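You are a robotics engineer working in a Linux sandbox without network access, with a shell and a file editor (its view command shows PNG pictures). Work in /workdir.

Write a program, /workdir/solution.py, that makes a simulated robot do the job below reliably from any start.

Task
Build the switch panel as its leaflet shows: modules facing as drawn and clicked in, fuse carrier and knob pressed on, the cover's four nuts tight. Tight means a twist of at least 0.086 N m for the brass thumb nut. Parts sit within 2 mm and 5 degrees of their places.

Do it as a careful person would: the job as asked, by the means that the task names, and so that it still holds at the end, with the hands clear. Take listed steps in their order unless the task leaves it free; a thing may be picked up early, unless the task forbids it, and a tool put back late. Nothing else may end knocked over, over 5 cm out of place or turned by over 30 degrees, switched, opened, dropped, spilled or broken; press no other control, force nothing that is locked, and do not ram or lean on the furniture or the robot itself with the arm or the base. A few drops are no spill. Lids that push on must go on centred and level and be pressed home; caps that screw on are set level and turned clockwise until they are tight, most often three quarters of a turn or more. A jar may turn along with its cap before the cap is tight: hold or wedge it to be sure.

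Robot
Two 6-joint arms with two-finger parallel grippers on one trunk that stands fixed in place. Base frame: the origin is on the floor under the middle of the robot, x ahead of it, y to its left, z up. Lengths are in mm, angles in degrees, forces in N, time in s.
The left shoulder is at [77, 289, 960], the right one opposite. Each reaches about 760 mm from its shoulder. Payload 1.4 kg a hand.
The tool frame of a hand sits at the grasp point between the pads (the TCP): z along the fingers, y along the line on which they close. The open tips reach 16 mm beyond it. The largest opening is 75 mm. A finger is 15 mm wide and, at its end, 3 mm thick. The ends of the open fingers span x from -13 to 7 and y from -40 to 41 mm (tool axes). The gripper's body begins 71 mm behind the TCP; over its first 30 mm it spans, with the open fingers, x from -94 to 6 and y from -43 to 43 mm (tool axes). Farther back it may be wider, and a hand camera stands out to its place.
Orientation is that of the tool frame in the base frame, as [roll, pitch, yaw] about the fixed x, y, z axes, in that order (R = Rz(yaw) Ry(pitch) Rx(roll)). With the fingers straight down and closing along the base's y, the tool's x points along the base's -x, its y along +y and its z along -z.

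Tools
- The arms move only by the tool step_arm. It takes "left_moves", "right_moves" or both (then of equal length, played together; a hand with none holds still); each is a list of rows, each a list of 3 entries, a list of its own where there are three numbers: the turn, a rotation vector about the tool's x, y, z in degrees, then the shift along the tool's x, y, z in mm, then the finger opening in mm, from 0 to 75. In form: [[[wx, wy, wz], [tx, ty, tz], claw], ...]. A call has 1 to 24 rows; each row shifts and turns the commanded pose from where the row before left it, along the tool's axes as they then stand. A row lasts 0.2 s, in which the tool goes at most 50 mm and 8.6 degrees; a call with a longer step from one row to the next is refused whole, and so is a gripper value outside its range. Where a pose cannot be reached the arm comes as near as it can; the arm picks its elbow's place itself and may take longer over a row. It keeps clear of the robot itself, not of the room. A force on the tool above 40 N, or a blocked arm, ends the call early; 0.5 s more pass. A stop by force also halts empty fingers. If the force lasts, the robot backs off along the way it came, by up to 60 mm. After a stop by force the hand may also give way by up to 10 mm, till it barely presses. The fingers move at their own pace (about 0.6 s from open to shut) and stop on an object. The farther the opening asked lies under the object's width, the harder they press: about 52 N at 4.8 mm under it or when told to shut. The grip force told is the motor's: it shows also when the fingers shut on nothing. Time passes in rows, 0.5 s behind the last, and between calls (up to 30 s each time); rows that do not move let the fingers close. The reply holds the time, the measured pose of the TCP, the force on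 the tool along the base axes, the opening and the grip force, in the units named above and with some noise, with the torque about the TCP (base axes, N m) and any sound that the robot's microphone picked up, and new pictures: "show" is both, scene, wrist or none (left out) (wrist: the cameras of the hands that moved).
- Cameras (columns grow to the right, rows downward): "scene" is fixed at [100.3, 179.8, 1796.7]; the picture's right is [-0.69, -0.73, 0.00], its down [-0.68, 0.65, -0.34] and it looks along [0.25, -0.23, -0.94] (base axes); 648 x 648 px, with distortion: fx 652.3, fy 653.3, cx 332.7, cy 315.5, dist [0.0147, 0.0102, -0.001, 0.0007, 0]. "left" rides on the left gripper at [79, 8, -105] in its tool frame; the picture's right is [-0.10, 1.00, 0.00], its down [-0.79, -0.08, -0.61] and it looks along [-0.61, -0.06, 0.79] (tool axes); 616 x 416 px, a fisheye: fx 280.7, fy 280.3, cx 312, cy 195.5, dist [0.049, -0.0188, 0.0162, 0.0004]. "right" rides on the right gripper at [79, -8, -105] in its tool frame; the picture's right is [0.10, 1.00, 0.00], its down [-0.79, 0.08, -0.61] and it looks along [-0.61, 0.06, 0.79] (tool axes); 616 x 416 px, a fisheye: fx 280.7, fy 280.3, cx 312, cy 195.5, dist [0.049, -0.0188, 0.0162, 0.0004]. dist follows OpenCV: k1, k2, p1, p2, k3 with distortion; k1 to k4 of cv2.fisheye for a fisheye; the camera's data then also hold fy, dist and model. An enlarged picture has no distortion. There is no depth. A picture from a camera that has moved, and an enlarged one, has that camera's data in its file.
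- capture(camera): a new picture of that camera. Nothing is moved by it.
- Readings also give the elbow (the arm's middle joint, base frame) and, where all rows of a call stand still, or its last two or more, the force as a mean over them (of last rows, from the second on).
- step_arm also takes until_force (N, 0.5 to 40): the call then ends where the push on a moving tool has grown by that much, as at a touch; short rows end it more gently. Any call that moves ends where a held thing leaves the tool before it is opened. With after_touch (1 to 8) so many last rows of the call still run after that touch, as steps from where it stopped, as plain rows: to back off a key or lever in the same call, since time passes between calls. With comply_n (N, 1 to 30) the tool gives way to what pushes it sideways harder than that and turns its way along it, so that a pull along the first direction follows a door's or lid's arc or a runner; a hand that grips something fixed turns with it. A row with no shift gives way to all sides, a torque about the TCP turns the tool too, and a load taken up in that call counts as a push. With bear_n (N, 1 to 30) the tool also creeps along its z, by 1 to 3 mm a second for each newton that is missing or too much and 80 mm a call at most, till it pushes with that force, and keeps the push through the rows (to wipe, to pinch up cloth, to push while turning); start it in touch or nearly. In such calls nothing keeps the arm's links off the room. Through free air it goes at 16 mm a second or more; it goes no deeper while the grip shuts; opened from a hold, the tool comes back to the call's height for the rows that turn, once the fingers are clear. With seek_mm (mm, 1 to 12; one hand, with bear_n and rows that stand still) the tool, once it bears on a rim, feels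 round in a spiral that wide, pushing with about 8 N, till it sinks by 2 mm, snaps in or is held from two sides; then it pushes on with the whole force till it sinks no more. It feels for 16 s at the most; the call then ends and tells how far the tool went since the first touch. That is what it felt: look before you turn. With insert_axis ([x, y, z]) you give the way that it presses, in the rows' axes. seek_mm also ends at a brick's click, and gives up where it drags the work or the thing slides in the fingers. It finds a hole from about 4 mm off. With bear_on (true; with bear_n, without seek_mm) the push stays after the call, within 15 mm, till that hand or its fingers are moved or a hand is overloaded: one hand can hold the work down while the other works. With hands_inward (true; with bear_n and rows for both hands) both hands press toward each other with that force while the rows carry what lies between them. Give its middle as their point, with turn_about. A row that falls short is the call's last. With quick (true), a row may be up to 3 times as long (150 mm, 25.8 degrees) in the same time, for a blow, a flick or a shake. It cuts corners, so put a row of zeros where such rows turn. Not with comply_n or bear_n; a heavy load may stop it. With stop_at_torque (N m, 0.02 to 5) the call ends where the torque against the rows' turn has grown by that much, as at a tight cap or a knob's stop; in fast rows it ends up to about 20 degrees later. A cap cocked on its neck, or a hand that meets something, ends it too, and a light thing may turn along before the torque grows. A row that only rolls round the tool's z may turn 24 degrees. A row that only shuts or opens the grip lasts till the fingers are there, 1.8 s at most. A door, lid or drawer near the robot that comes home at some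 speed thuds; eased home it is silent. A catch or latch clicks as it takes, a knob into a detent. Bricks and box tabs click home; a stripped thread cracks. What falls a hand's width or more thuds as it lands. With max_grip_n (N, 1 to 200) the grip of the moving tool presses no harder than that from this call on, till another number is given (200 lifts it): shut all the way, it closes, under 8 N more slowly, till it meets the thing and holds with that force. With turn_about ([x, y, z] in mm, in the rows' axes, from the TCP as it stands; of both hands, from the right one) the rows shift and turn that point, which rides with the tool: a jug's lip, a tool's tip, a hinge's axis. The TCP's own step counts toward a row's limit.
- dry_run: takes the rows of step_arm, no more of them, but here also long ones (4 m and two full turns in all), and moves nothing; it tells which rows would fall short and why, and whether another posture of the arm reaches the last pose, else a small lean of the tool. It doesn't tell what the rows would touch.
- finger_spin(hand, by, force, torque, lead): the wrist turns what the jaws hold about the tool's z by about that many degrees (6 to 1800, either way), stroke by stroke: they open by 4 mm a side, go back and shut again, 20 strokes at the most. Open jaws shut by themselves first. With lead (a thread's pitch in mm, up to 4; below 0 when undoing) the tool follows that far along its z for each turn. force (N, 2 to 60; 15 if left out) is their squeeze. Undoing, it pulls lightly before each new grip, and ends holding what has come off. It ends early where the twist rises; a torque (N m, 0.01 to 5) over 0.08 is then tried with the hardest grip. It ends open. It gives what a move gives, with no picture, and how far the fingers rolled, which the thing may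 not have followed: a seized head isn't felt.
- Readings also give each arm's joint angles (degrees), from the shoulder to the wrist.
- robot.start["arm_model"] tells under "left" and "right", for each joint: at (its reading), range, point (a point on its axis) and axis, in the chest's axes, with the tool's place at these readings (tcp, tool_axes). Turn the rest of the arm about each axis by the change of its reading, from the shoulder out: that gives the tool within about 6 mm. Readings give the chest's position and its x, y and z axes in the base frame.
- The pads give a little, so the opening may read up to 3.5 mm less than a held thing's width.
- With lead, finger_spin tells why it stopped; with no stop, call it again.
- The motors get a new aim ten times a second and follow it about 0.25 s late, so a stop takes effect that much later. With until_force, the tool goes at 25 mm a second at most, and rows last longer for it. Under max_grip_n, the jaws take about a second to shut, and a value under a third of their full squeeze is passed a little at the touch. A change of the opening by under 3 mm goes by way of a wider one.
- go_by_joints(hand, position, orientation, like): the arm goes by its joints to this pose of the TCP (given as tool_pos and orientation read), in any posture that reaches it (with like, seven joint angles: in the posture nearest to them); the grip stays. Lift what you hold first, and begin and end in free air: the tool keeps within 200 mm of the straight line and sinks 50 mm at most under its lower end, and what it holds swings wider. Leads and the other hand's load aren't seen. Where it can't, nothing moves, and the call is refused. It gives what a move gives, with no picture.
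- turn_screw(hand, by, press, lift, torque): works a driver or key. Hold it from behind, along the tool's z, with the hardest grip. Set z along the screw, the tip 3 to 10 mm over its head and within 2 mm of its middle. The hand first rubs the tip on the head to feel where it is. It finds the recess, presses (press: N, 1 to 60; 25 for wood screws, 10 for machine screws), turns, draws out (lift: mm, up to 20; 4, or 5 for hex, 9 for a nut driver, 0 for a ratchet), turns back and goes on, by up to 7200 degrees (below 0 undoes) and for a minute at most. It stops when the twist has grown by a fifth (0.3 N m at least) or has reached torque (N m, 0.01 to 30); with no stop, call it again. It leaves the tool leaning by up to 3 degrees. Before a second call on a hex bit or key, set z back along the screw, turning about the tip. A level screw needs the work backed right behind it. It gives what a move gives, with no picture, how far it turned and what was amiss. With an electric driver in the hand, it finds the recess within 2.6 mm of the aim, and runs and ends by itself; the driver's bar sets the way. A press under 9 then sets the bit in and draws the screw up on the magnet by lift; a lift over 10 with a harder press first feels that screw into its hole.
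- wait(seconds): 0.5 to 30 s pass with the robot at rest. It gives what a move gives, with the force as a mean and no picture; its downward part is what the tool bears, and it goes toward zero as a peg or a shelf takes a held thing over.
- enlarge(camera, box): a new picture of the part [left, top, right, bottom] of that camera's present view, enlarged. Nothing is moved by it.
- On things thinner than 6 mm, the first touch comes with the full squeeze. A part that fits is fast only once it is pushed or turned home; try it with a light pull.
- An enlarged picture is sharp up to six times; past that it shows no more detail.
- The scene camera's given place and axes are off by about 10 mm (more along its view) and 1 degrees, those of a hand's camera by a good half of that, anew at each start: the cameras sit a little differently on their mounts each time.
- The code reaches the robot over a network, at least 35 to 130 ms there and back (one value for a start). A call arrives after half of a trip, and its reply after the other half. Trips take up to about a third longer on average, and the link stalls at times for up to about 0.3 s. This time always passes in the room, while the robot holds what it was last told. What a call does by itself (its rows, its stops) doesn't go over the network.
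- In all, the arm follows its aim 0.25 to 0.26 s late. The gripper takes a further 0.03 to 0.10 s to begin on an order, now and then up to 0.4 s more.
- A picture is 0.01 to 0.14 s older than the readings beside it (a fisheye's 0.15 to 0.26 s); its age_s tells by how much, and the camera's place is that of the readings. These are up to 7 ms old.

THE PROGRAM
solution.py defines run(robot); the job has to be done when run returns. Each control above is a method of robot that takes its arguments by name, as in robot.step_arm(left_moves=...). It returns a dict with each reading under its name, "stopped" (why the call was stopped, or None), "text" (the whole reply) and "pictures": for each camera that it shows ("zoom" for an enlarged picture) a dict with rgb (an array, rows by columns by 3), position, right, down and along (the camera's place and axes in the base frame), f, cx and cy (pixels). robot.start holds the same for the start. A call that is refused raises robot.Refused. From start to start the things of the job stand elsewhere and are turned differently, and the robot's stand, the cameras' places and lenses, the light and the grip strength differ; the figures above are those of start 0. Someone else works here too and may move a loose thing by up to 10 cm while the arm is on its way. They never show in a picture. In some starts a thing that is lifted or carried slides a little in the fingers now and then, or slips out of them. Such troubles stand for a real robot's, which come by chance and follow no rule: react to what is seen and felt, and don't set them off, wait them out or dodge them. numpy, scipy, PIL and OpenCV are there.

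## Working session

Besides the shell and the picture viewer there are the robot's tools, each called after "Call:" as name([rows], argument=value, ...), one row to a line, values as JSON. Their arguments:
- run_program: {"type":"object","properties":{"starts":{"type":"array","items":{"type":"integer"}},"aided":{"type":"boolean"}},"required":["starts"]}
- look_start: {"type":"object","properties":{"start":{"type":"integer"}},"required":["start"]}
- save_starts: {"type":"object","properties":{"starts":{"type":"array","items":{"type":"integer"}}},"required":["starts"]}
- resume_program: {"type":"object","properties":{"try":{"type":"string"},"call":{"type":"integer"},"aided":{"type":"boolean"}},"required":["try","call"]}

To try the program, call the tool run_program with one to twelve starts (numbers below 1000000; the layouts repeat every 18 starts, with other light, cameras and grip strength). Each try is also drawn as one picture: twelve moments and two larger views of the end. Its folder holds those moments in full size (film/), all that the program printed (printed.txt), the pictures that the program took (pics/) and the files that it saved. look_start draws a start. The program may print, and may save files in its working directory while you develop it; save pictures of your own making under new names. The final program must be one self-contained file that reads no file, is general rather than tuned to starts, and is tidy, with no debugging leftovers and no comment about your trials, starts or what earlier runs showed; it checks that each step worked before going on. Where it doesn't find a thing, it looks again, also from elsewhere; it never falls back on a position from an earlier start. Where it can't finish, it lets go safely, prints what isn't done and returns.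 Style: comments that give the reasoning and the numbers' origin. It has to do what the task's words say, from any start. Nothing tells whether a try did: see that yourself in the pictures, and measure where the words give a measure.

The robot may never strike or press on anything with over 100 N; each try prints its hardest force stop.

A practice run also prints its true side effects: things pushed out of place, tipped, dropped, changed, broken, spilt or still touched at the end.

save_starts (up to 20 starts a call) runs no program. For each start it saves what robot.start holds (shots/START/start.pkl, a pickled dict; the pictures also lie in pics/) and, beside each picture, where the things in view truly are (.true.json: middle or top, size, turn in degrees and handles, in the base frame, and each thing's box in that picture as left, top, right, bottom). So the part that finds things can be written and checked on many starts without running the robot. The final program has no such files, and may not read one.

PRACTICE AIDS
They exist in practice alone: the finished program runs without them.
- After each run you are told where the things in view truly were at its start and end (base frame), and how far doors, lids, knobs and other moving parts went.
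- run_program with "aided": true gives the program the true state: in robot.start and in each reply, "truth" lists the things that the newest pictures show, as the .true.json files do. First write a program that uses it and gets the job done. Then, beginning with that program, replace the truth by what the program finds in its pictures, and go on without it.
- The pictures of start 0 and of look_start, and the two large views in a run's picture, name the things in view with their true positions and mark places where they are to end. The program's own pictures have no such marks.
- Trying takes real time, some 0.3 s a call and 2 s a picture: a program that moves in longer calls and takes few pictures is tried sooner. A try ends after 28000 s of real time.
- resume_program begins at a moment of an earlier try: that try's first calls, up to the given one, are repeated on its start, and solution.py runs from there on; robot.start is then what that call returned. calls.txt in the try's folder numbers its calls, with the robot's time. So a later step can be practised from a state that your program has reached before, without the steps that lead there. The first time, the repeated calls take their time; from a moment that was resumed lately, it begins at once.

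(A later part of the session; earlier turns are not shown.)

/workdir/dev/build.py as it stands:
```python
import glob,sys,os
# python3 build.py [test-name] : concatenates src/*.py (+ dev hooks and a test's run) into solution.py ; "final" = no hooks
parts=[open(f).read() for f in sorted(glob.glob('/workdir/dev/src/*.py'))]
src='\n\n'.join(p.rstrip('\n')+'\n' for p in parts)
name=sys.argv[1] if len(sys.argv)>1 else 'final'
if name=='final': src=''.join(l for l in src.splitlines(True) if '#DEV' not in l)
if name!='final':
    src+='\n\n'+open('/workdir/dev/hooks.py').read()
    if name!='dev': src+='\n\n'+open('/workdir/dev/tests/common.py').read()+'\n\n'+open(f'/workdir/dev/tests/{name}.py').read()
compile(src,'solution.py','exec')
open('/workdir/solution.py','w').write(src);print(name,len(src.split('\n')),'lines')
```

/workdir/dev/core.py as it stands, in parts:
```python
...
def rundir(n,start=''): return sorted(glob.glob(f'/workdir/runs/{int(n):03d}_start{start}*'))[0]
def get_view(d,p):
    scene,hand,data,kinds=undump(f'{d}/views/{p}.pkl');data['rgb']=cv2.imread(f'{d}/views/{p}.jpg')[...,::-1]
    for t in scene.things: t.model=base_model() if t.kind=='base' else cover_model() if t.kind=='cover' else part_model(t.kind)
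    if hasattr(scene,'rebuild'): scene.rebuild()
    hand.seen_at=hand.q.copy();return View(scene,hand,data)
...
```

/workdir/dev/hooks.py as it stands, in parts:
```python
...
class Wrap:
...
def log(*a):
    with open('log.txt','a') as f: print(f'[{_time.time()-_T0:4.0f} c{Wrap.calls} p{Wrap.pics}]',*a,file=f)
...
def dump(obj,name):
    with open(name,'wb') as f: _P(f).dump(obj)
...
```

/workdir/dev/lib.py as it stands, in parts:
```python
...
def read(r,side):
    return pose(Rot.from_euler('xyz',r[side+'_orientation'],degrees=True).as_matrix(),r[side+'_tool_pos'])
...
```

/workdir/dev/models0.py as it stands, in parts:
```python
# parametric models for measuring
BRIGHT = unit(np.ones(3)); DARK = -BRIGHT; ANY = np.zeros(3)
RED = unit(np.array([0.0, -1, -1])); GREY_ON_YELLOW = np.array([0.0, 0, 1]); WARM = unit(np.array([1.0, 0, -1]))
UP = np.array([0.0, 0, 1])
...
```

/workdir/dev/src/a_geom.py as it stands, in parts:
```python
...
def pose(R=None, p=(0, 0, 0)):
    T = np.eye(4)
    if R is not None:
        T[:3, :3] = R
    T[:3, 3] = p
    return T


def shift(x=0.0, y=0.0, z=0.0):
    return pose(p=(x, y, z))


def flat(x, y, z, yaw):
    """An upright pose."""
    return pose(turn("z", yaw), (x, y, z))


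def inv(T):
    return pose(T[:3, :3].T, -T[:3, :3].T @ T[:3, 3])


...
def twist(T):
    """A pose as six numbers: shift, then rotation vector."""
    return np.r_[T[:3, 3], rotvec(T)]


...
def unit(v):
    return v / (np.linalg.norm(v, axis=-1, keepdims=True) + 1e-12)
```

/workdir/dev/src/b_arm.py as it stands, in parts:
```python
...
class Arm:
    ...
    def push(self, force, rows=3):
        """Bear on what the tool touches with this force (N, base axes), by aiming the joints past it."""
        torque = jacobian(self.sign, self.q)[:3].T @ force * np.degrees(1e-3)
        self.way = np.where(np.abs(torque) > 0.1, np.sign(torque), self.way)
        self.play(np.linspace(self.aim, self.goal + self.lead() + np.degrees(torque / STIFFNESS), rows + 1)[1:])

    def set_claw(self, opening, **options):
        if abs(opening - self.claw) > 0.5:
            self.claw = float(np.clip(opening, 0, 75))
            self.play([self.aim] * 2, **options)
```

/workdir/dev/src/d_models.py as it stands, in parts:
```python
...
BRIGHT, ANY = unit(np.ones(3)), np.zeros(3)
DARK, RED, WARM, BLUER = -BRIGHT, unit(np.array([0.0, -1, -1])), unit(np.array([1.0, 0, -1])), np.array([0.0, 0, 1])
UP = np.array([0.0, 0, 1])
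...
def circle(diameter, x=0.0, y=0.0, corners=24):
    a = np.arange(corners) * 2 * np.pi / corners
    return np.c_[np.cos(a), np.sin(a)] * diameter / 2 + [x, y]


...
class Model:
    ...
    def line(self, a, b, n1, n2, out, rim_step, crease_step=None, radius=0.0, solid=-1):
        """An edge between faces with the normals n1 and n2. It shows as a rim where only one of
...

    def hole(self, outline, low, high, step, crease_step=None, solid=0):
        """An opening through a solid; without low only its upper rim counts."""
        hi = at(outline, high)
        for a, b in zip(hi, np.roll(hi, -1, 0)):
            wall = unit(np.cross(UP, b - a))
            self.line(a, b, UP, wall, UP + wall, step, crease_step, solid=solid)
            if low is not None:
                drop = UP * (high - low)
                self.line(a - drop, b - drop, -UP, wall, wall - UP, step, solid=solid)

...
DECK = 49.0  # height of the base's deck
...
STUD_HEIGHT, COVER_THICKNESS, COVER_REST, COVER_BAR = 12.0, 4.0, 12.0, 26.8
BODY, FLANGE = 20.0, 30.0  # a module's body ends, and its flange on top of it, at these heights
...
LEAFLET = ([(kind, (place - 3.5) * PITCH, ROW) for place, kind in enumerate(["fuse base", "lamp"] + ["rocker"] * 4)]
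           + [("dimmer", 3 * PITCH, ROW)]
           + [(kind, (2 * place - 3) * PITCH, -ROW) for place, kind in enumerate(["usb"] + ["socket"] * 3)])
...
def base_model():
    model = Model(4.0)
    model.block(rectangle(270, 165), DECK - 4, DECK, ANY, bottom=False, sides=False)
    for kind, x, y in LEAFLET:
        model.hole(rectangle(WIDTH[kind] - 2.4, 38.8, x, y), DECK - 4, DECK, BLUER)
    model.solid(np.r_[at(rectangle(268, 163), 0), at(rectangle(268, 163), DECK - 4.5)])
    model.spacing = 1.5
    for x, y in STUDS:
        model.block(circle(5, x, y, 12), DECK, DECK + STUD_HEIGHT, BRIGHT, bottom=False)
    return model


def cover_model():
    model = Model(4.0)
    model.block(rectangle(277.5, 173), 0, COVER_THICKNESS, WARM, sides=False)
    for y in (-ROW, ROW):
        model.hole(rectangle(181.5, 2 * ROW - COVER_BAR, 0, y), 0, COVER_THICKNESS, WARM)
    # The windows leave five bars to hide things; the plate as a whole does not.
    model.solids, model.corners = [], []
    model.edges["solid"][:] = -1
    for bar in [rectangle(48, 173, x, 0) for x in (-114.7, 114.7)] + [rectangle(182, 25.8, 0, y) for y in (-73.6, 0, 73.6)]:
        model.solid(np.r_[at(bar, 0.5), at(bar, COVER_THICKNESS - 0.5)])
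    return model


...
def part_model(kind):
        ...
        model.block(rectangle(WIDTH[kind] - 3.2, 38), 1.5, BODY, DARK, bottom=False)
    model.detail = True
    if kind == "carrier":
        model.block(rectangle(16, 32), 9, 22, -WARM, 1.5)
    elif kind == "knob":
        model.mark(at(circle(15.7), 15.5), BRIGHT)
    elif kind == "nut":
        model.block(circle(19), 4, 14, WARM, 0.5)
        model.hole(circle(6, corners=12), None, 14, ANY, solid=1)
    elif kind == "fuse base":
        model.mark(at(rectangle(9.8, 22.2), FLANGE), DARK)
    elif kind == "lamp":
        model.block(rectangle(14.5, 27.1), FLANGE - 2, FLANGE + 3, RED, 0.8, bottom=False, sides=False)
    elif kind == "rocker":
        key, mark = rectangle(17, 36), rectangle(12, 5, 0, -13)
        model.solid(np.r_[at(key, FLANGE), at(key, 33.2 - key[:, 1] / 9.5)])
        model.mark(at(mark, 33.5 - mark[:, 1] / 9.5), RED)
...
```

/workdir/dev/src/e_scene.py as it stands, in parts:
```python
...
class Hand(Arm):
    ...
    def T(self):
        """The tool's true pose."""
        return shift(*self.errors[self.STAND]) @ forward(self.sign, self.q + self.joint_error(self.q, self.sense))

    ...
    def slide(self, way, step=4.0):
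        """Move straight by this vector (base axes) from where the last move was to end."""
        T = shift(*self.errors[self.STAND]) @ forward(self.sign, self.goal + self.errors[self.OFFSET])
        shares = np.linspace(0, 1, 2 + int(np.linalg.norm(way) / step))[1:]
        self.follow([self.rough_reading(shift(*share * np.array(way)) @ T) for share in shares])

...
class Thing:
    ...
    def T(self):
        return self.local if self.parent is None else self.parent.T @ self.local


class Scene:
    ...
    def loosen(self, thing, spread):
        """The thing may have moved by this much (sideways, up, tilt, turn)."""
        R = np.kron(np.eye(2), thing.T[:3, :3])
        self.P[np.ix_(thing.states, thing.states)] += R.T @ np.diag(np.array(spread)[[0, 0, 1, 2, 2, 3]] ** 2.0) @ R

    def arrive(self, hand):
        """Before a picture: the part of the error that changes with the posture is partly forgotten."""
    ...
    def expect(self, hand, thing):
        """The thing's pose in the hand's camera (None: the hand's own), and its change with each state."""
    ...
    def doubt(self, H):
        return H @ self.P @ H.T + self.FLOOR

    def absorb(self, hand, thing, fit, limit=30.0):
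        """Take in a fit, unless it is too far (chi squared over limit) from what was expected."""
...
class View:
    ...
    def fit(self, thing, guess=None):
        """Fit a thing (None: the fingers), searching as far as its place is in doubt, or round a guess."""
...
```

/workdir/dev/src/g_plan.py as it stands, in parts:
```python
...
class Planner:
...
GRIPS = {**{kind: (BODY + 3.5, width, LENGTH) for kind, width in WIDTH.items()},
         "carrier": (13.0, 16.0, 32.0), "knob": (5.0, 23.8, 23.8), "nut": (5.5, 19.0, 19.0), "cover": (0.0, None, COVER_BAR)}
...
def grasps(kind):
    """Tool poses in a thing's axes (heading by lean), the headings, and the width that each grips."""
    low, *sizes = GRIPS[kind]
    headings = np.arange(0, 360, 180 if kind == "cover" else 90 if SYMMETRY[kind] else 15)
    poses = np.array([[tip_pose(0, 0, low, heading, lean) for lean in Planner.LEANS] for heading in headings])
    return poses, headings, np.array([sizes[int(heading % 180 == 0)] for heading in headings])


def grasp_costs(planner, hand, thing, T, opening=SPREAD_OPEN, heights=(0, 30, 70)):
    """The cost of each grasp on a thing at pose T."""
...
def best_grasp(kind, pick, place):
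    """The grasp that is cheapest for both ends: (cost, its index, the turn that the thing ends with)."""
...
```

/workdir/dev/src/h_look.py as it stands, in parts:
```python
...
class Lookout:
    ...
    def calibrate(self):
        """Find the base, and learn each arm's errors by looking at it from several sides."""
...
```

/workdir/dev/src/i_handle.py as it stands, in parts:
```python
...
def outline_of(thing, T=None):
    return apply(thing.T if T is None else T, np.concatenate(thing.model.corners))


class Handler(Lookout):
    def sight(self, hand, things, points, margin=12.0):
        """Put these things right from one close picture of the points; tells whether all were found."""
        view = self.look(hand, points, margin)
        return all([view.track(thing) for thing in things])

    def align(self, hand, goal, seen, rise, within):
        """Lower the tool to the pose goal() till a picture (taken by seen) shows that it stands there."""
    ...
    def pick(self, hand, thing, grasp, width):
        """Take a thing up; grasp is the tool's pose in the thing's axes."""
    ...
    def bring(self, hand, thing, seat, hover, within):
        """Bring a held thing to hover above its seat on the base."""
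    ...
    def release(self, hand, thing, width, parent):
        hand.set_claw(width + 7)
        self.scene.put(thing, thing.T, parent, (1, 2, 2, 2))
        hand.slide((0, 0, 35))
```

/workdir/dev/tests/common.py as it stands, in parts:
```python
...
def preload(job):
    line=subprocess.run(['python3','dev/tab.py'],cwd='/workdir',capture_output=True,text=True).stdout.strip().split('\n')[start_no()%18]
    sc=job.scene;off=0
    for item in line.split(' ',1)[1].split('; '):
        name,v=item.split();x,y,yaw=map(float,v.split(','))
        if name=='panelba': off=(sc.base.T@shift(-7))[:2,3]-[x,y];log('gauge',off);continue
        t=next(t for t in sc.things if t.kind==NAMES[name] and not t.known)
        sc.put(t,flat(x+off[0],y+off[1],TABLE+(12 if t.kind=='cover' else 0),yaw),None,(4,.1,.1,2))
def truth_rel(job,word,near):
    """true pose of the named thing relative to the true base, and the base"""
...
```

View /workdir/dev/v/a.png

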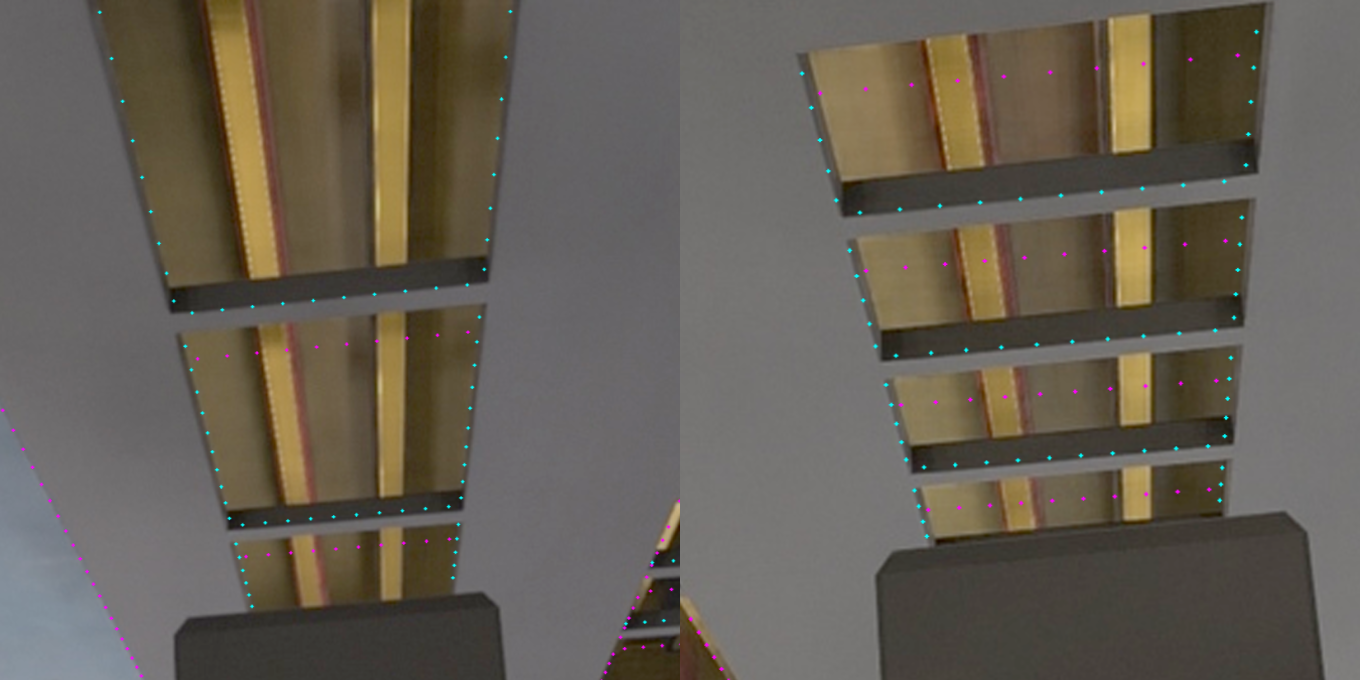

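```bash
cd /workdir/dev; python3 - <<'E'
s=open('src/d_models.py').read()
s=s.replace('''    def hole(self, outline, low, high, step, crease_step=None, solid=0):
        """An opening through a solid; without low only its upper rim counts."""''','''    def hole(self, outline, low, high, step, low_step=None, solid=0):
        """An opening through a solid; its lower rim counts only with a low_step."""''')
s=s.replace('''            self.line(a, b, UP, wall, UP + wall, step, crease_step, solid=solid)
            if low is not None:
                drop = UP * (high - low)
                self.line(a - drop, b - drop, -UP, wall, wall - UP, step, solid=solid)''','''            self.line(a, b, UP, wall, UP + wall, step, solid=solid)
            if low_step is not None:
                drop = UP * (high - low)
                self.line(a - drop, b - drop, -UP, wall, wall - UP, low_step, solid=solid)''')
s=s.replace("DECK - 4, DECK, BLUER)","DECK - 4, DECK, BLUER, -WARM)").replace("0, y), 0, COVER_THICKNESS, WARM)","0, y), 0, COVER_THICKNESS, WARM, WARM)")
s=s.replace("model.hole(circle(6, corners=12), None, 14, ANY, solid=1)","model.hole(circle(6, corners=12), 0, 14, ANY, solid=1)")
s=s.replace('''DARK, RED, WARM, BLUER = -BRIGHT, unit(np.array([0.0, -1, -1])), unit(np.array([1.0, 0, -1])), np.array([0.0, 0, 1])''','''DARK = -BRIGHT
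RED, WARM, BLUER = unit(np.array([[0.0, -1, -1], [1, 0, -1], [-0.4, 0, 1]]))''')
open('src/d_models.py','w').write(s)
s=open('core.py').read()
s+='''
def next_view(v,d,p):
    """the view p seen with the scene as it stands after v"""
    w=get_view(d,p);h=v.scene.hands[w.scene.hands.index(w.hand)];h.q,h.sense,h.width=w.hand.q,w.hand.sense,w.hand.width
    w.scene,w.hand=v.scene,h;v.scene.arrive(h);return w
def tr(v,t,least=.55):
    f=v.fit(t);b=v.scene.expect(v.hand,t)[0];sd=np.sqrt(np.diag(v.scene.doubt(v.scene.expect(v.hand,t)[1])));ok=f.share>least and v.scene.absorb(v.hand,t,f)
    print(t.kind,ok,round(f.share,2),f.count,'chi',round(getattr(f,'chi',-1),1),twist(inv(b)@f.T),'sd',sd);return f
'''
open('core.py','w').write(s)
E
python3 - <<'E'
from core import *
a=rundir(16,19);b=rundir(16,27)
for d,ps in ((a,(24,25)),(b,(13,14)),(a,(13,14,15,16,17,18,19)),(a,(3+1,5,7,8,9)),(b,(5,7,8,9))):
    v=None
    for p in ps:
        v=get_view(d,p) if v is None else next_view(v,d,p)
        print(p,end=' ');tr(v,v.scene.base)
E
```

```text
24 base True 0.87 300 chi 0.4 [ 0.45 -0.54 -0.5   0.19  0.09 -0.04] sd [2.95 4.02 2.65 0.76 0.55 0.48]
25 base True 0.84 277 chi 0.2 [ 0.04  0.19 -0.01  0.11 -0.03  0.  ] sd [0.59 0.58 0.53 0.36 0.33 0.2 ]
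13 base True 0.87 376 chi 0.7 [-0.72  0.32 -1.4   0.18  0.07 -0.15] sd [2.87 3.98 2.35 0.72 0.58 0.52]
14 base True 0.89 303 chi 0.5 [-0.21  0.22 -0.18  0.01  0.05  0.03] sd [0.48 0.55 0.51 0.37 0.34 0.2 ]
13 base True 0.91 411 chi 1.8 [ 0.98 -2.32 -0.84  0.21 -0.3  -0.27] sd [3.44 4.31 2.26 0.7  0.56 0.58]
14 base True 0.85 206 chi 1.4 [-0.27  0.37 -0.11  0.09 -0.21 -0.02] sd [0.43 0.58 0.54 0.37 0.35 0.19]
15 base True 0.89 165 chi 0.6 [-0.01  0.42 -0.03 -0.21 -0.14  0.06] sd [1.9  2.34 1.26 0.48 0.4  0.37]
16 base True 0.88 159 chi 0.3 [-0.05 -0.34  0.17 -0.23 -0.1  -0.04] sd [1.33 1.77 1.05 0.42 0.37 0.29]
17 base True 0.9 116 chi 1.6 [ 0.17  0.01 -0.19  0.33 -0.24 -0.09] sd [0.41 0.56 0.52 0.31 0.31 0.17]
18 base True 0.8 78 chi 1.8 [ 0.31  0.38 -0.34  0.5  -0.12 -0.09] sd [1.43 1.91 1.12 0.43 0.37 0.31]
19 base True 0.81 79 chi 3.1 [ 1.17  3.74  0.63  0.9  -0.29 -0.01] sd [1.71 2.61 1.22 0.5  0.39 0.34]
4 base True 0.88 398 chi 4.3 [-2.71 -4.48 -0.14 -0.49 -0.25 -0.98] sd [4.22 5.13 2.86 0.95 0.8  0.89]
5 base True 0.74 332 chi 1.1 [-1.37 -0.33  1.02 -0.13  0.36  0.56] sd [4.72 3.94 2.77 0.73 0.9  0.61]
7 base True 0.91 409 chi 2.0 [-6.95  4.77 -0.06  1.67  2.86 -0.24] sd [27.22 31.69 16.96  3.96  3.08  3.53]
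8 base True 0.84 379 chi 5.5 [ 0.87 -2.96 -0.66 -0.56 -0.35 -2.05] sd [4.75 5.28 2.42 1.01 0.88 0.92]
9 base True 0.88 394 chi 1.1 [-0.88 -1.92  0.56  0.14  0.33  0.19] sd [3.75 4.17 2.03 0.72 0.63 0.63]
5 base True 0.91 408 chi 6.3 [-3.96  2.25 -1.86 -0.26  0.98  1.77] sd [5.87 6.24 2.47 0.97 0.95 0.93]
7 base True 0.83 374 chi 0.8 [-12.31 -20.79 -10.61  -2.19   0.89  -1.06] sd [28.11 33.9  27.31  4.06  2.95  3.57]
8 base True 0.88 395 chi 1.3 [ 3.44  0.93  0.12  1.27 -0.14  0.08] sd [5.51 5.67 8.79 1.2  1.03 0.72]
9 base True 0.92 414 chi 4.1 [-3.01 -2.11  0.01 -0.54  0.19 -1.56] sd [4.5  4.17 2.47 0.84 0.79 0.87]
```

```bash
cd /workdir/dev; cat > tests/p1.py <<'E'
def run(robot):
    os.mkdir('views');job=Handler(Wrap(robot));sc=job.scene;P=job.planner
    job.calibrate();preload(job)
    for kind,x,y in [LEAFLET[i] for i in (1,8,9,2,3,7,6)]:
        seat=shift(x,y,DECK-BODY);best=[]
        for part in [t for t in sc.known if t.kind==kind and t.parent is None]:
            for h in sc.hands:
                a=grasp_costs(P,h,part,part.T);b=grasp_costs(P,h,part,sc.base.T@seat,6,(15,35,60))+(Planner.LEANS/20)**2
                best.append(best_grasp(kind,a,b)+(h,part))
        cost,idx,turned,hand,part=min(best,key=lambda e:e[0])
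        poses,headings,widths=grasps(kind);seat=seat@flat(0,0,0,turned)
        log('PLAN',kind,hand.side,round(cost,2),'heading',headings[idx[0]],'lean',Planner.LEANS[idx[1]],turned)
        if not np.isfinite(cost): continue
        def state(tag):
            sc.loosen(part,(.5,1.5,1,1));ok=job.sight(hand,[sc.base,part],outline_of(part),25)
            log(tag,ok,'est',twist(inv(sc.base.T@seat)@part.T),'short',hand.short,'F',hand.force,'\n        true',*truth_rel(job,kind,part.T[:3,3])[:7])
        def pushes():
            hand.heard=''
            for F in (4,8,12,17,23,30):
                hand.push(np.array([0,0,-F]));log('push',F,hand.short,hand.force,hand.q-hand.goal);state('  ')
                if 'click' in hand.heard: break
            hand.push(np.zeros(3))
        try:
            job.pick(hand,part,poses[idx],widths[idx[0]])
            miss=job.bring(hand,part,seat,37,0.8);state('hover')
            ygrip=headings[idx[0]]%180==0
            hand.slide((0,0,miss[2]-25));state('in')
            if ygrip and kind!='usb':
                hand.slide((0,0,-12));state('deep');pushes()
                job.release(hand,part,widths[idx[0]],sc.base);sc.loosen(part,(0,6,0,0));state('let go')
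            else:
                job.release(hand,part,widths[idx[0]],sc.base);sc.loosen(part,(0,6,0,0));state('let go')
                hand.set_claw(20 if kind=='dimmer' else 3)
                top=min(part.model.height,33) if kind!='dimmer' else 30
                goal=lambda: shift(z=top+6-GRIPS[kind][0])@pose(sc.base.T[:3,:3]@seat[:3,:3],part.T[:3,3])@poses[idx]
                miss=job.align(hand,goal,lambda: job.sight(hand,[sc.base,part],outline_of(part),25),14,1.5)
                up=(inv(sc.base.T@seat)@part.T)[2,3];hand.slide((0,0,miss[2]-6-up));state('touch');pushes();hand.slide((0,0,30));state('end')
        except Trouble:
            log(traceback.format_exc()[-300:]);hand.set_claw(60)
            if part.parent is hand: break
        dump(job,f'job_{Wrap.calls}.pkl')
    log('sim',Wrap.sim,Wrap.spent)
E
python3 build.py p1
```

```text
p1 1609 lines
```

Call:
run_program(starts=[27], aided=true)

```text
start 27: the program ran to its end; ended at 536 s after 405 calls; force stops 0; side effects: none; picture: runs/017_start27/film.png
truly, at the start (base frame, mm): yellow switch panel base middle [383.0, -6.0, 770.0], turned -87.0 degrees; brown cover plate middle [403.0, 315.0, 754.0], turned -5.0 degrees; grey fuse base middle [548.0, -478.0, 755.0], turned -81.0 degrees; red pilot lamp module middle [364.0, -196.0, 756.0], turned -82.0 degrees; rocker switch middle [367.0, -284.0, 758.0], turned 95.0 degrees; rocker switch middle [457.0, -347.0, 758.0], turned 101.0 degrees; rocker switch middle [568.0, -387.0, 758.0], turned 120.0 degrees; rocker switch middle [442.0, -200.0, 758.0], turned -68.0 degrees; dimmer module middle [490.0, -413.0, 760.0], turned -43.0 degrees; black usb module middle [277.0, -293.0, 755.0], turned -107.0 degrees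; three-pin socket module middle [441.0, -286.0, 755.0], turned -59.0 degrees; three-pin socket module middle [348.0, -406.0, 755.0], turned -122.0 degrees; three-pin socket module middle [553.0, -289.0, 755.0], turned 10.0 degrees; blue fuse carrier middle [243.0, -171.0, 751.0], turned 144.0 degrees; black dimmer knob middle [287.0, -446.0, 747.0], turned -9.0 degrees; brass thumb nut middle [259.0, 76.0, 747.0], turned -16.0 degrees
truly, at the end (base frame, mm): yellow switch panel base middle [383.0, -6.0, 770.0], turned -87.0 degrees; brown cover plate middle [403.0, 315.0, 754.0], turned -5.0 degrees; grey fuse base middle [548.0, -478.0, 755.0], turned -81.0 degrees; red pilot lamp module middle [418.0, 45.0, 784.0], turned -87.0 degrees; rocker switch middle [420.0, 0.0, 786.0], turned -88.0 degrees; rocker switch middle [419.0, 22.0, 786.0], turned -88.0 degrees; rocker switch middle [568.0, -387.0, 758.0], turned 120.0 degrees; rocker switch middle [442.0, -200.0, 758.0], turned -68.0 degrees; dimmer module middle [423.0, -79.0, 788.0], turned -87.0 degrees; black usb module middle [344.0, 52.0, 783.0], turned -87.0 degrees; three-pin socket module middle [441.0, -286.0, 755.0], turned -59.0 degrees; three-pin socket module middle [347.0, -37.0, 783.0], turned -88.0 degrees; three-pin socket module middle [553.0, -289.0, 755.0], turned 10.0 degrees; blue fuse carrier middle [243.0, -171.0, 751.0], turned 144.0 degrees; black dimmer knob middle [287.0, -446.0, 747.0], turned -9.0 degrees; brass thumb nut middle [259.0, 76.0, 747.0], turned -16.0 degrees
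```

```bash
cd /workdir; grep -v calib runs/017_start27/log.txt | cut -c1-200 | sed 's/^\[[^]]*p\([0-9]*\)\]/\1/' | tail -n +5 | head -120
```

```text
9 gauge [13.37 -3.06]
9 PLAN lamp left 5.86 heading 0 lean 40 0
11 align [ 0.72 -0.86  0.06] [-0.41 -0.55  0.06] short [-1.21  1.39  1.1 ]
11 down [-0.11 -0.22  1.12]
11 shut 44.0 53.7 [ 0.05 -0.47  0.73]
12 held [ 0.93  0.07 -0.7  -0.14 -0.02 -0.95]
15 align [ 1.15  0.89 -0.13] [ 0.26 -0.08 -0.36] short [ 0.2   0.41 -0.26]
16 align [0.38 0.11 0.22] [ 0.07 -0.04 -0.24] short [-0.44 -0.05 -0.27]
17 hover True est [ 0.15 -0.58 36.59 -0.08 -0.01  0.25] short [-0.55 -0.14 -0.46] F [0.9 0.9 1.4] 
        true [-56.15  36.62  81.  ] yaw 0.0 tilt 0 foot 65.0
18 in True est [ 0.18  0.11 13.99  0.14  0.28  0.18] short [ 0.48 -1.13  1.31] F [-0.1  0.3  2.7] 
        true [-55.1   37.57  59.  ] yaw 0.0 tilt 1 foot 42.0
19 deep True est [-0.18  0.53  7.23  0.33  0.41  0.22] short [ 0.88 -1.22  6.12] F [-0.5  1.6  4. ] 
        true [-55.1   37.57  52.  ] yaw 0.0 tilt 1 foot 35.0
19 push 4 [ 0.58 -0.42  4.22] [0.7 1.4 8.2] [ 0.15 -0.59 -0.2   0.49  0.42  0.36]
20    True est [ 0.31  0.38  6.4   0.28 -1.37 -0.03] short [ 0.56 -0.45  4.1 ] F [0.8 1.3 7.7] 
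        true [-55.1   37.57  50.  ] yaw 0.0 tilt 1 foot 34.0
20 push 8 [0.2  0.36 2.11] [-0.1  1.  11.3] [ 0.15 -0.39 -0.06  0.32  0.61  0.36]
21    True est [ 1.44  0.18  5.8  -0.05 -4.58 -0.67] short [0.2  0.36 2.11] F [-0.5  1.2 12.7] 
        true [-55.1   37.57  49.  ] yaw 0.0 tilt 1 foot 32.0
21 push 12 [-0.35  1.08 -3.06] [ 1.5  1.2 13.2] [ 0.14  0.34 -0.02 -0.03  0.73  0.35]
22    True est [ 0.8   0.44  0.38  0.24 -2.43  1.38] short [-0.26  1.09 -3.05] F [ 0.5  3.1 16. ] 
        true [-55.1   37.57  44.  ] yaw 0.0 tilt 1 foot 28.0
22 push 17 [-1.35  1.79 -3.87] [-0.5  1.7 19.1] [ 0.15  0.41 -0.04  0.26  0.82  0.35]
23    True est [-0.45  0.73  0.51  0.72  1.42  2.28] short [-1.35  1.79 -3.96] F [ 0.   1.8 18.2] 
        true [-55.1   37.57  44.  ] yaw 0.0 tilt 1 foot 28.0
23 push 23 [-4.14  3.58 -7.28] [-0.7  1.7 24.9] [0.14 0.61 0.38 0.28 0.92 0.35]
24    False est [-4.04 -2.35 -3.07  0.31  3.71  3.87] short [-4.14  3.67 -7.28] F [ 0.4  1.5 24.5] 
        true [-55.1   37.57  44.  ] yaw 0.0 tilt 0 foot 28.0
24 push 30 [ -5.81   4.66 -11.  ] [ 0.   1.2 29.2] [0.14 1.1  0.4  0.4  1.02 0.36]
25    False est [-6.09 -4.41 -7.28 -0.01  6.33  4.57] short [ -5.8    4.77 -11.1 ] F [ 1.5  1.5 28.8] 
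        true [-55.1   37.57  44.  ] yaw 0.0 tilt 0 foot 28.0
26 let go True est [ 0.12  0.03  0.21 -0.49  0.11  0.86] short [-1.42 -0.24 -2.51] F [ 0.2  1.2 -2.6] 
        true [-55.1   37.57  44.  ] yaw 0.0 tilt 0 foot 28.0
26 PLAN socket right inf heading 0 lean -30 0
26 PLAN socket right 4.1 heading 180 lean 30 0
28 align [-0.05 -1.99 -0.  ] [-0.05 -0.34  0.21] short [-0.55  0.56 -0.83]
28 down [-1.67  0.7  -0.96]
28 shut 43.5 53.7 [-1.15  0.91 -1.59]
29 held [ 1.42  0.26  0.74  0.5   0.44 -0.08]
32 align [-1.1   1.98  0.36] [0.35 0.23 0.22] short [-0.38 -0.48 -0.55]
33 align [0.54 0.89 0.87] [ 0.33 -0.42  0.02] short [-0.45 -0.83 -0.96]
34 align [-0.78  0.12 -0.27] [-0.26 -0.11  0.17] short [ 0.64 -0.11  0.2 ]
35 hover True est [-0.04  0.5  37.14 -0.11  0.25 -0.18] short [ 0.43 -0.13  0.1 ] F [0.1 0.4 1.3] 
        true [ 22.13 -36.57  80.  ] yaw -1.0 tilt 0 foot 65.0
36 in True est [-0.12 -0.33 11.41 -0.17  0.01 -0.09] short [-0.35  0.48 -0.43] F [-0.6 -0.7  0.3] 
        true [ 22.07 -37.57  54.  ] yaw -1.0 tilt 0 foot 39.0
37 deep True est [-0.26 -0.01  1.26 -0.08 -0.01 -0.05] short [-0.1   0.71  1.26] F [-0.3 -1.3  3.9] 
        true [ 22.07 -37.57  44.  ] yaw -1.0 tilt 0 foot 29.0
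37 push 4 [-0.17 -0.55  0.1 ] [ 2.2 -1.3  6.7] [ 0.06 -0.07  0.02  0.1   0.3   0.16]
38    True est [ 0.22  0.01  0.33 -0.   -0.36  0.01] short [-0.17 -0.55  0.1 ] F [ 1.  -1.5  8.4] 
        true [ 23.07 -37.63  43.  ] yaw -1.0 tilt 0 foot 28.0
38 push 8 [-0.06 -1.06 -0.29] [ 2.  -0.5 12. ] [ 0.08 -0.04  0.04  0.1   0.49  0.16]
39    True est [ 0.17  0.01  0.29  0.01 -0.42  0.04] short [-0.07 -1.06 -0.38] F [ 1.2 -0.8 12.4] 
        true [ 23.07 -37.63  43.  ] yaw -1.0 tilt 0 foot 28.0
39 push 12 [ 0.03 -1.75 -0.49] [ 1.3 -0.5 15.4] [ 0.08 -0.04  0.04  0.2   0.69  0.06]
40    True est [ 0.21  0.01  0.36  0.   -0.46  0.08] short [ 0.03 -1.75 -0.49] F [ 1.4 -1.3 16. ] 
        true [ 23.07 -37.63  43.  ] yaw -1.0 tilt 0 foot 28.0
40 push 17 [-0.46 -2.36 -1.08] [ 1.4 -1.6 20.3] [ 0.09 -0.03  0.15  0.2   0.79  0.07]
41    True est [ 0.28  0.01  0.21  0.   -0.49  0.04] short [-0.56 -2.45 -1.18] F [ 1.1 -1.9 21.1] 
        true [ 23.07 -37.63  43.  ] yaw -1.0 tilt 0 foot 28.0
41 push 23 [-2.8  -4.58 -3.96] [ 0.5 -2.2 25.5] [ 0.07  0.18  0.51  0.26  0.9  -0.04]
42    False est [ 2.64 -2.78 -2.95 -0.48 -0.96  0.08] short [-2.8  -4.58 -3.96] F [-0.3 -2.4 25.9] 
        true [ 23.07 -37.63  43.  ] yaw -1.0 tilt 0 foot 28.0
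42 push 30 [-4.28 -6.36 -6.86] [ 0.6 -1.2 32.3] [ 0.07  0.59  0.54  0.49  1.1  -0.14]
43    False est [ 4.68 -4.8  -6.25 -1.   -1.51  0.14] short [-4.28 -6.36 -6.86] F [ 0.4 -1.7 31.6] 
        true [ 23.07 -37.63  43.  ] yaw -1.0 tilt 0 foot 28.0
44 let go True est [ 0.34  0.13  0.46 -0.08 -0.17 -0.03] short [-1.62 -0.41 -1.5 ] F [ 0.3 -0.9 -1.7] 
        true [ 23.07 -37.63  43.  ] yaw -1.0 tilt 0 foot 28.0
44 PLAN rocker right 0.94 heading 180 lean 15 0
46 align [-4.5  -0.77 -2.27] [-0.26  1.13 -0.35] short [ 1.08 -0.08  1.26]
47 align [ 1.07 -0.07  0.41] [-0.25  0.06  0.03] short [-1.13 -0.12 -0.33]
47 down [-0.22  0.2   0.77]
47 shut 43.8 54.0 [0.27 0.22 0.27]
48 held [-0.3  -0.04 -0.8  -0.14  0.26  0.29]
51 align [-1.34  2.19 -0.79] [0.27 0.15 0.46] short [-0.23 -0.2   0.18]
52 align [-0.18  0.01  1.47] [ 0.18 -0.01  0.16] short [ 0.06  0.47 -1.48]
53 hover True est [ 0.15  0.04 35.4  -0.03 -0.22 -0.15] short [-0.04  0.47 -1.58] F [0.3 0.1 1.9] 
        true [-33.08  37.42  81.  ] yaw -1.0 tilt 1 foot 63.0
54 in True est [-0.21  0.7  15.14  1.17  0.01 -1.09] short [-0.17  0.83  1.41] F [ 0.8 -0.4  1.5] 
        true [-33.08  37.42  61.  ] yaw -1.0 tilt 1 foot 43.0
55 deep True est [-0.15  0.32  3.78  0.71 -0.37 -0.59] short [-0.12  1.32  2.07] F [-0.1 -0.2  1.4] 
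        true [-33.08  37.42  49.  ] yaw -1.0 tilt 1 foot 31.0
55 push 4 [-0.42  0.54 -1.81] [ 0.5 -0.7  5. ] [ 0.16 -0.05  0.52 -0.65  0.25  0.22]
56    True est [ 0.3   0.23  0.09  0.47 -0.49 -0.38] short [-0.44  0.54 -1.9 ] F [ 1.3 -0.8  6.8] 
        true [-33.08  37.42  46.  ] yaw -1.0 tilt 1 foot 28.0
56 push 8 [-0.62  0.36 -2.33] [-0.1 -1.  10.1] [ 0.13  0.01  0.52 -0.63  0.16  0.22]
57    True est [ 0.27  0.2  -0.05  0.35 -0.45 -0.36] short [-0.59  0.33 -2.33] F [ 0.4 -2.3 10.5] 
        true [-33.08  37.42  46.  ] yaw -1.0 tilt 0 foot 28.0
57 push 12 [-0.7   0.41 -2.71] [ 1.5 -0.6 13.9] [ 0.13  0.06  0.53 -0.65  0.13  0.12]
58    True est [ 0.23  0.18 -0.11  0.27 -0.36 -0.3 ] short [-0.61  0.33 -2.71] F [-0.1 -1.  13.6] 
        true [-33.08  37.42  46.  ] yaw -1.0 tilt 0 foot 28.0
58 push 17 [-1.01  0.2  -3.12] [-2.3 -3.3 18.5] [ 0.13  0.12  0.5  -0.56  0.13  0.12]
59    True est [ 0.17  0.1  -0.15  0.25 -0.39 -0.28] short [-1.01  0.2  -3.21] F [-2.1 -3.7 18.5] 
        true [-33.08  37.42  46.  ] yaw -1.0 tilt 0 foot 28.0
59 push 23 [-1.32 -0.68 -3.79] [-2.1 -1.7 24.7] [ 0.09  0.19  0.53 -0.46  0.14  0.12]
60    True est [ 0.28  0.14 -0.15  0.2  -0.35 -0.35] short [-1.31 -0.67 -3.83] F [-1.2 -1.8 24.6] 
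        true [-33.08  37.42  46.  ] yaw -1.0 tilt 0 foot 28.0
60 push 30 [-4.42 -2.87 -9.9 ] [-1.3 -1.5 29.9] [ 0.17  0.86  0.73 -0.25  0.25  0.12]
61    False est [ 2.8  -3.75 -6.68 -0.34 -1.06 -0.45] short [-4.42 -2.86 -9.91] F [-1.7 -2.  29.7] 
        true [-33.08  37.42  46.  ] yaw -1.0 tilt 0 foot 28.0
62 let go True est [ 0.11  0.09  0.57 -0.18  0.39 -0.42] short [-2.01 -1.41 -4.76] F [ 0.8 -0.2 -1.9] 
        true [-33.08  37.42  46.  ] yaw -1.0 tilt 0 foot 28.0
62 PLAN rocker right 0.76 heading 180 lean 10 0
64 align [ 0.9  -0.9   0.13] [-0.4  -0.48 -0.11] short [-0.61 -0.04 -0.4 ]
64 down [-2.35  0.22 -0.67]
64 shut 43.8 53.5 [-1.24  0.13 -0.83]
65 held [-1.64  0.04 -0.02  0.11  0.14  0.4 ]
68 align [-2.54  0.23 -1.38] [-0.15  0.78  0.74] short [0.55 0.25 0.93]
69 align [0.35 0.06 1.3 ] [ 0.   -0.19 -0.2 ] short [-0.25  0.05 -1.38]
70 hover True est [ 0.   -0.71 35.49 -0.21 -0.07  0.24] short [-0.4   0.05 -1.58] F [ 0.2 -0.3  0.7] 
        true [-10.11  36.21  81.  ] yaw -1.0 tilt 1 foot 63.0
71 in True est [-0.29  0.7  14.66  1.52 -0.51 -0.93] short [-0.21  1.08  1.24] F [ 0.4 -1.4  1. ] 
        true [-11.06  37.26  60.  ] yaw -1.0 tilt 1 foot 42.0
72 deep True est [ 0.01  0.35  2.45  1.02 -0.86 -0.48] short [-0.14  1.19  0.92] F [ 0.4 -0.4  0.9] 
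        true [-11.06  37.26  48.  ] yaw -1.0 tilt 1 foot 30.0
72 push 4 [-0.14  0.78 -1.65] [ 3.4 -0.1  5.7] [ 0.15 -0.06  0.5  -0.7   0.22  0.22]
73    True est [ 0.3   0.23  0.07  0.52 -0.51 -0.31] short [-0.13  0.79 -1.69] F [ 2.5 -0.2  6.9] 
        true [-10.06  37.21  46.  ] yaw -1.0 tilt 1 foot 28.0
73 push 8 [-0.44  0.67 -2.08] [ 0.7 -0.2 10.5] [ 0.17 -0.04  0.55 -0.71  0.22  0.22]
```

```bash
cd /workdir; grep -c HEARD runs/017_start27/log.txt; grep HEARD runs/017_start27/log.txt | head -5; cat runs/017_start27/printed.txt | head; grep -v calib runs/017_start27/log.txt | cut -c1-170 | sed 's/^\[[^]]*p\([0-9]*\)\]/\1/' | awk '/PLAN usb/{f=1} f' | grep -v "^ *true" | head -42;  grep -v calib runs/017_start27/log.txt | awk '/PLAN usb/{f=1} f' | grep -o "tilt.*" | tr '\n' ';'; ls runs/017_start27/*.pkl
```

```text
0
79 PLAN usb right 0.41 heading 180 lean 10 0
81 align [ 3.01 -0.11  2.28] [-0.16 -0.56 -0.06] short [-1.78 -0.19 -2.26]
82 align [-0.59 -0.14 -0.3 ] [-0.15 -0.01  0.19] short [0.46 0.23 0.41]
82 down [-1.56  0.05 -0.17]
82 shut 43.8 54.1 [-0.66  0.14 -0.25]
83 held [ 0.16 -0.22  0.64 -0.07 -0.36  0.62]
86 align [-1.19  0.17 -0.07] [-0.12  0.68  0.4 ] short [-1.02  1.02  0.14]
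87 align [0.22 0.52 1.09] [-0.12 -0.32  0.25] short [-0.56 -0.53 -1.  ]
88 hover True est [ 0.39 -0.62 35.67 -0.34  0.16 -0.22] short [-0.63 -0.5  -1.21] F [-0.4 -0.9  0.6] 
89 in True est [-0.75 -0.28 13.65 -0.25  0.16 -0.05] short [-0.33  1.17  0.65] F [ 1.1 -0.6  0.6] 
90 let go True est [ 0.47  0.57  1.72  0.75  0.26 -0.16] short [-2.15 -1.87 -4.69] F [ 0.  -0.3 -2.2] 
91 align [-1.   -1.78 -1.75] [-0.48  0.31  0.13] short [-0.02  0.73  1.24]
92 align [-0.11 -0.77 -0.13] [ 0.12  0.21 -0.1 ] short [0.02 0.85 0.28]
93 touch True est [ 1.2   0.63  1.58  0.59 -0.77 -0.38] short [-0.76  0.05  1.69] F [-0.8  0.1  2.7] 
93 push 4 [-1.26  0.03  0.18] [0.5 1.7 8.4] [ 0.26 -0.02  0.02  0.12  0.43  0.46]
94    True est [ 0.16  0.5   0.05  1.07 -1.08 -0.78] short [-1.26  0.03  0.08] F [1.6 1.7 8. ] 
94 push 8 [-1.58 -0.05 -0.3 ] [ 0.5  0.4 11.9] [0.3  0.03 0.05 0.12 0.45 0.35]
95    True est [-0.14  0.35 -0.3   1.1  -0.97 -0.69] short [-1.6  -0.07 -0.3 ] F [ 1.5  1.  12. ] 
95 push 12 [-1.79 -0.55 -0.88] [ 0.7  1.4 16.9] [0.28 0.05 0.15 0.1  0.45 0.35]
96    True est [-0.15  0.4  -0.41  1.09 -0.98 -0.72] short [-1.78 -0.56 -0.88] F [ 0.7  1.2 17.2] 
96 push 17 [-2.39 -0.31 -1.26] [ 1.   0.  21.3] [0.35 0.07 0.21 0.06 0.43 0.35]
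97    True est [-0.2   0.34 -0.4   1.04 -0.99 -0.71] short [-2.36 -0.27 -1.29] F [-0.2  0.1 21.2] 
97 push 23 [-3.08 -1.25 -2.29] [-0.5 -1.4 26.3] [0.39 0.14 0.35 0.11 0.55 0.35]
98    True est [-0.16  0.32 -0.65  1.04 -1.01 -0.73] short [-3.05 -1.46 -2.39] F [-0.7 -1.5 26.9] 
98 push 30 [-5.08 -3.36 -7.41] [-0.2 -2.7 32.3] [0.42 0.69 0.62 0.1  0.54 0.35]
99    False est [ 0.19 -0.12 -3.5   0.52 -1.27 -0.08] short [-5.27 -3.27 -7.51] F [-1.  -2.1 31.4] 
100 end True est [-0.7  -0.32 -1.   -0.15 -0.57  0.15] short [-2.77 -0.32 -3.52] F [ 1.3 -0.5 -1.7] 
100 PLAN dimmer right 0.36 heading 90 lean 10 0
102 align [-0.44  0.33 -1.84] [-0.14  0.38 -0.11] short [-0.11 -0.68  1.06]
102 down [-1.88  0.55 -0.85]
102 shut 43.2 53.9 [-1.26  0.63 -0.91]
103 held [ 0.29  0.33  1.89 -0.06 -0.55  0.11]
106 align [-0.25  0.85  2.59] [0.16 0.03 0.29] short [-0.16  0.06 -2.99]
107 align [ 0.36 -0.4  -1.03] [-0.05  0.08  0.1 ] short [-0.41  0.38  0.87]
108 hover True est [-0.54 -0.41 37.93  0.04  0.03 -0.12] short [-0.51  0.47  0.77] F [-1.4 -0.4  0.4] 
109 in True est [-0.44 -0.36 12.78 -0.02 -0.06 -0.21] short [0.04 0.9  1.76] F [ 0.4 -0.2  1.3] 
110 let go True est [-0.21 -0.62  1.82 -0.52  0.06  0.34] short [-2.24 -1.   -3.41] F [-0.1 -0.4 -1.6] 
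111 align [ 0.42 -0.25 -0.02] [0.02 0.15 0.08] short [-0.63  0.12 -0.46]
112 touch True est [-0.26 -0.34  1.4  -0.16 -0.24  0.05] short [-1.78 -0.4   0.8 ] F [-0.3 -1.5  3.4] 
112 push 4 [-1.93 -0.71 -0.53] [-0.8 -1.3  6.1] [ 0.15 -0.19  0.47 -0.04  0.33  0.26]
113    True est [-0.04 -0.32  0.38 -0.34 -0.18 -0.05] short [-1.94 -0.71 -0.62] F [-0.8 -2.   6.8] 
113 push 8 [-2.04 -0.91 -0.9 ] [-0.9 -2.  10.4] [ 0.14 -0.15  0.49 -0.04  0.34  0.26]
tilt 0 foot 65.0;tilt 0 foot 43.0;tilt 0 foot 29.0;tilt 0 foot 29.0;tilt 0 foot 28.0;tilt 0 foot 28.0;tilt 0 foot 28.0;tilt 0 foot 28.0;tilt 0 foot 28.0;tilt 0 foot 28.0;tilt 0 foot 28.0;tilt 0 foot 65.0;tilt 0 foot 40.0;tilt 0 foot 29.0;tilt 0 foot 29.0;tilt 0 foot 28.0;tilt 0 foot 28.0;tilt 0 foot 28.0;tilt 0 foot 28.0;tilt 0 foot 28.0;tilt 0 foot 28.0;tilt 0 foot 28.0;runs/017_start27/job_151.pkl
runs/017_start27/job_212.pkl
runs/017_start27/job_269.pkl
runs/017_start27/job_340.pkl
runs/017_start27/job_405.pkl
runs/017_start27/job_88.pkl
```

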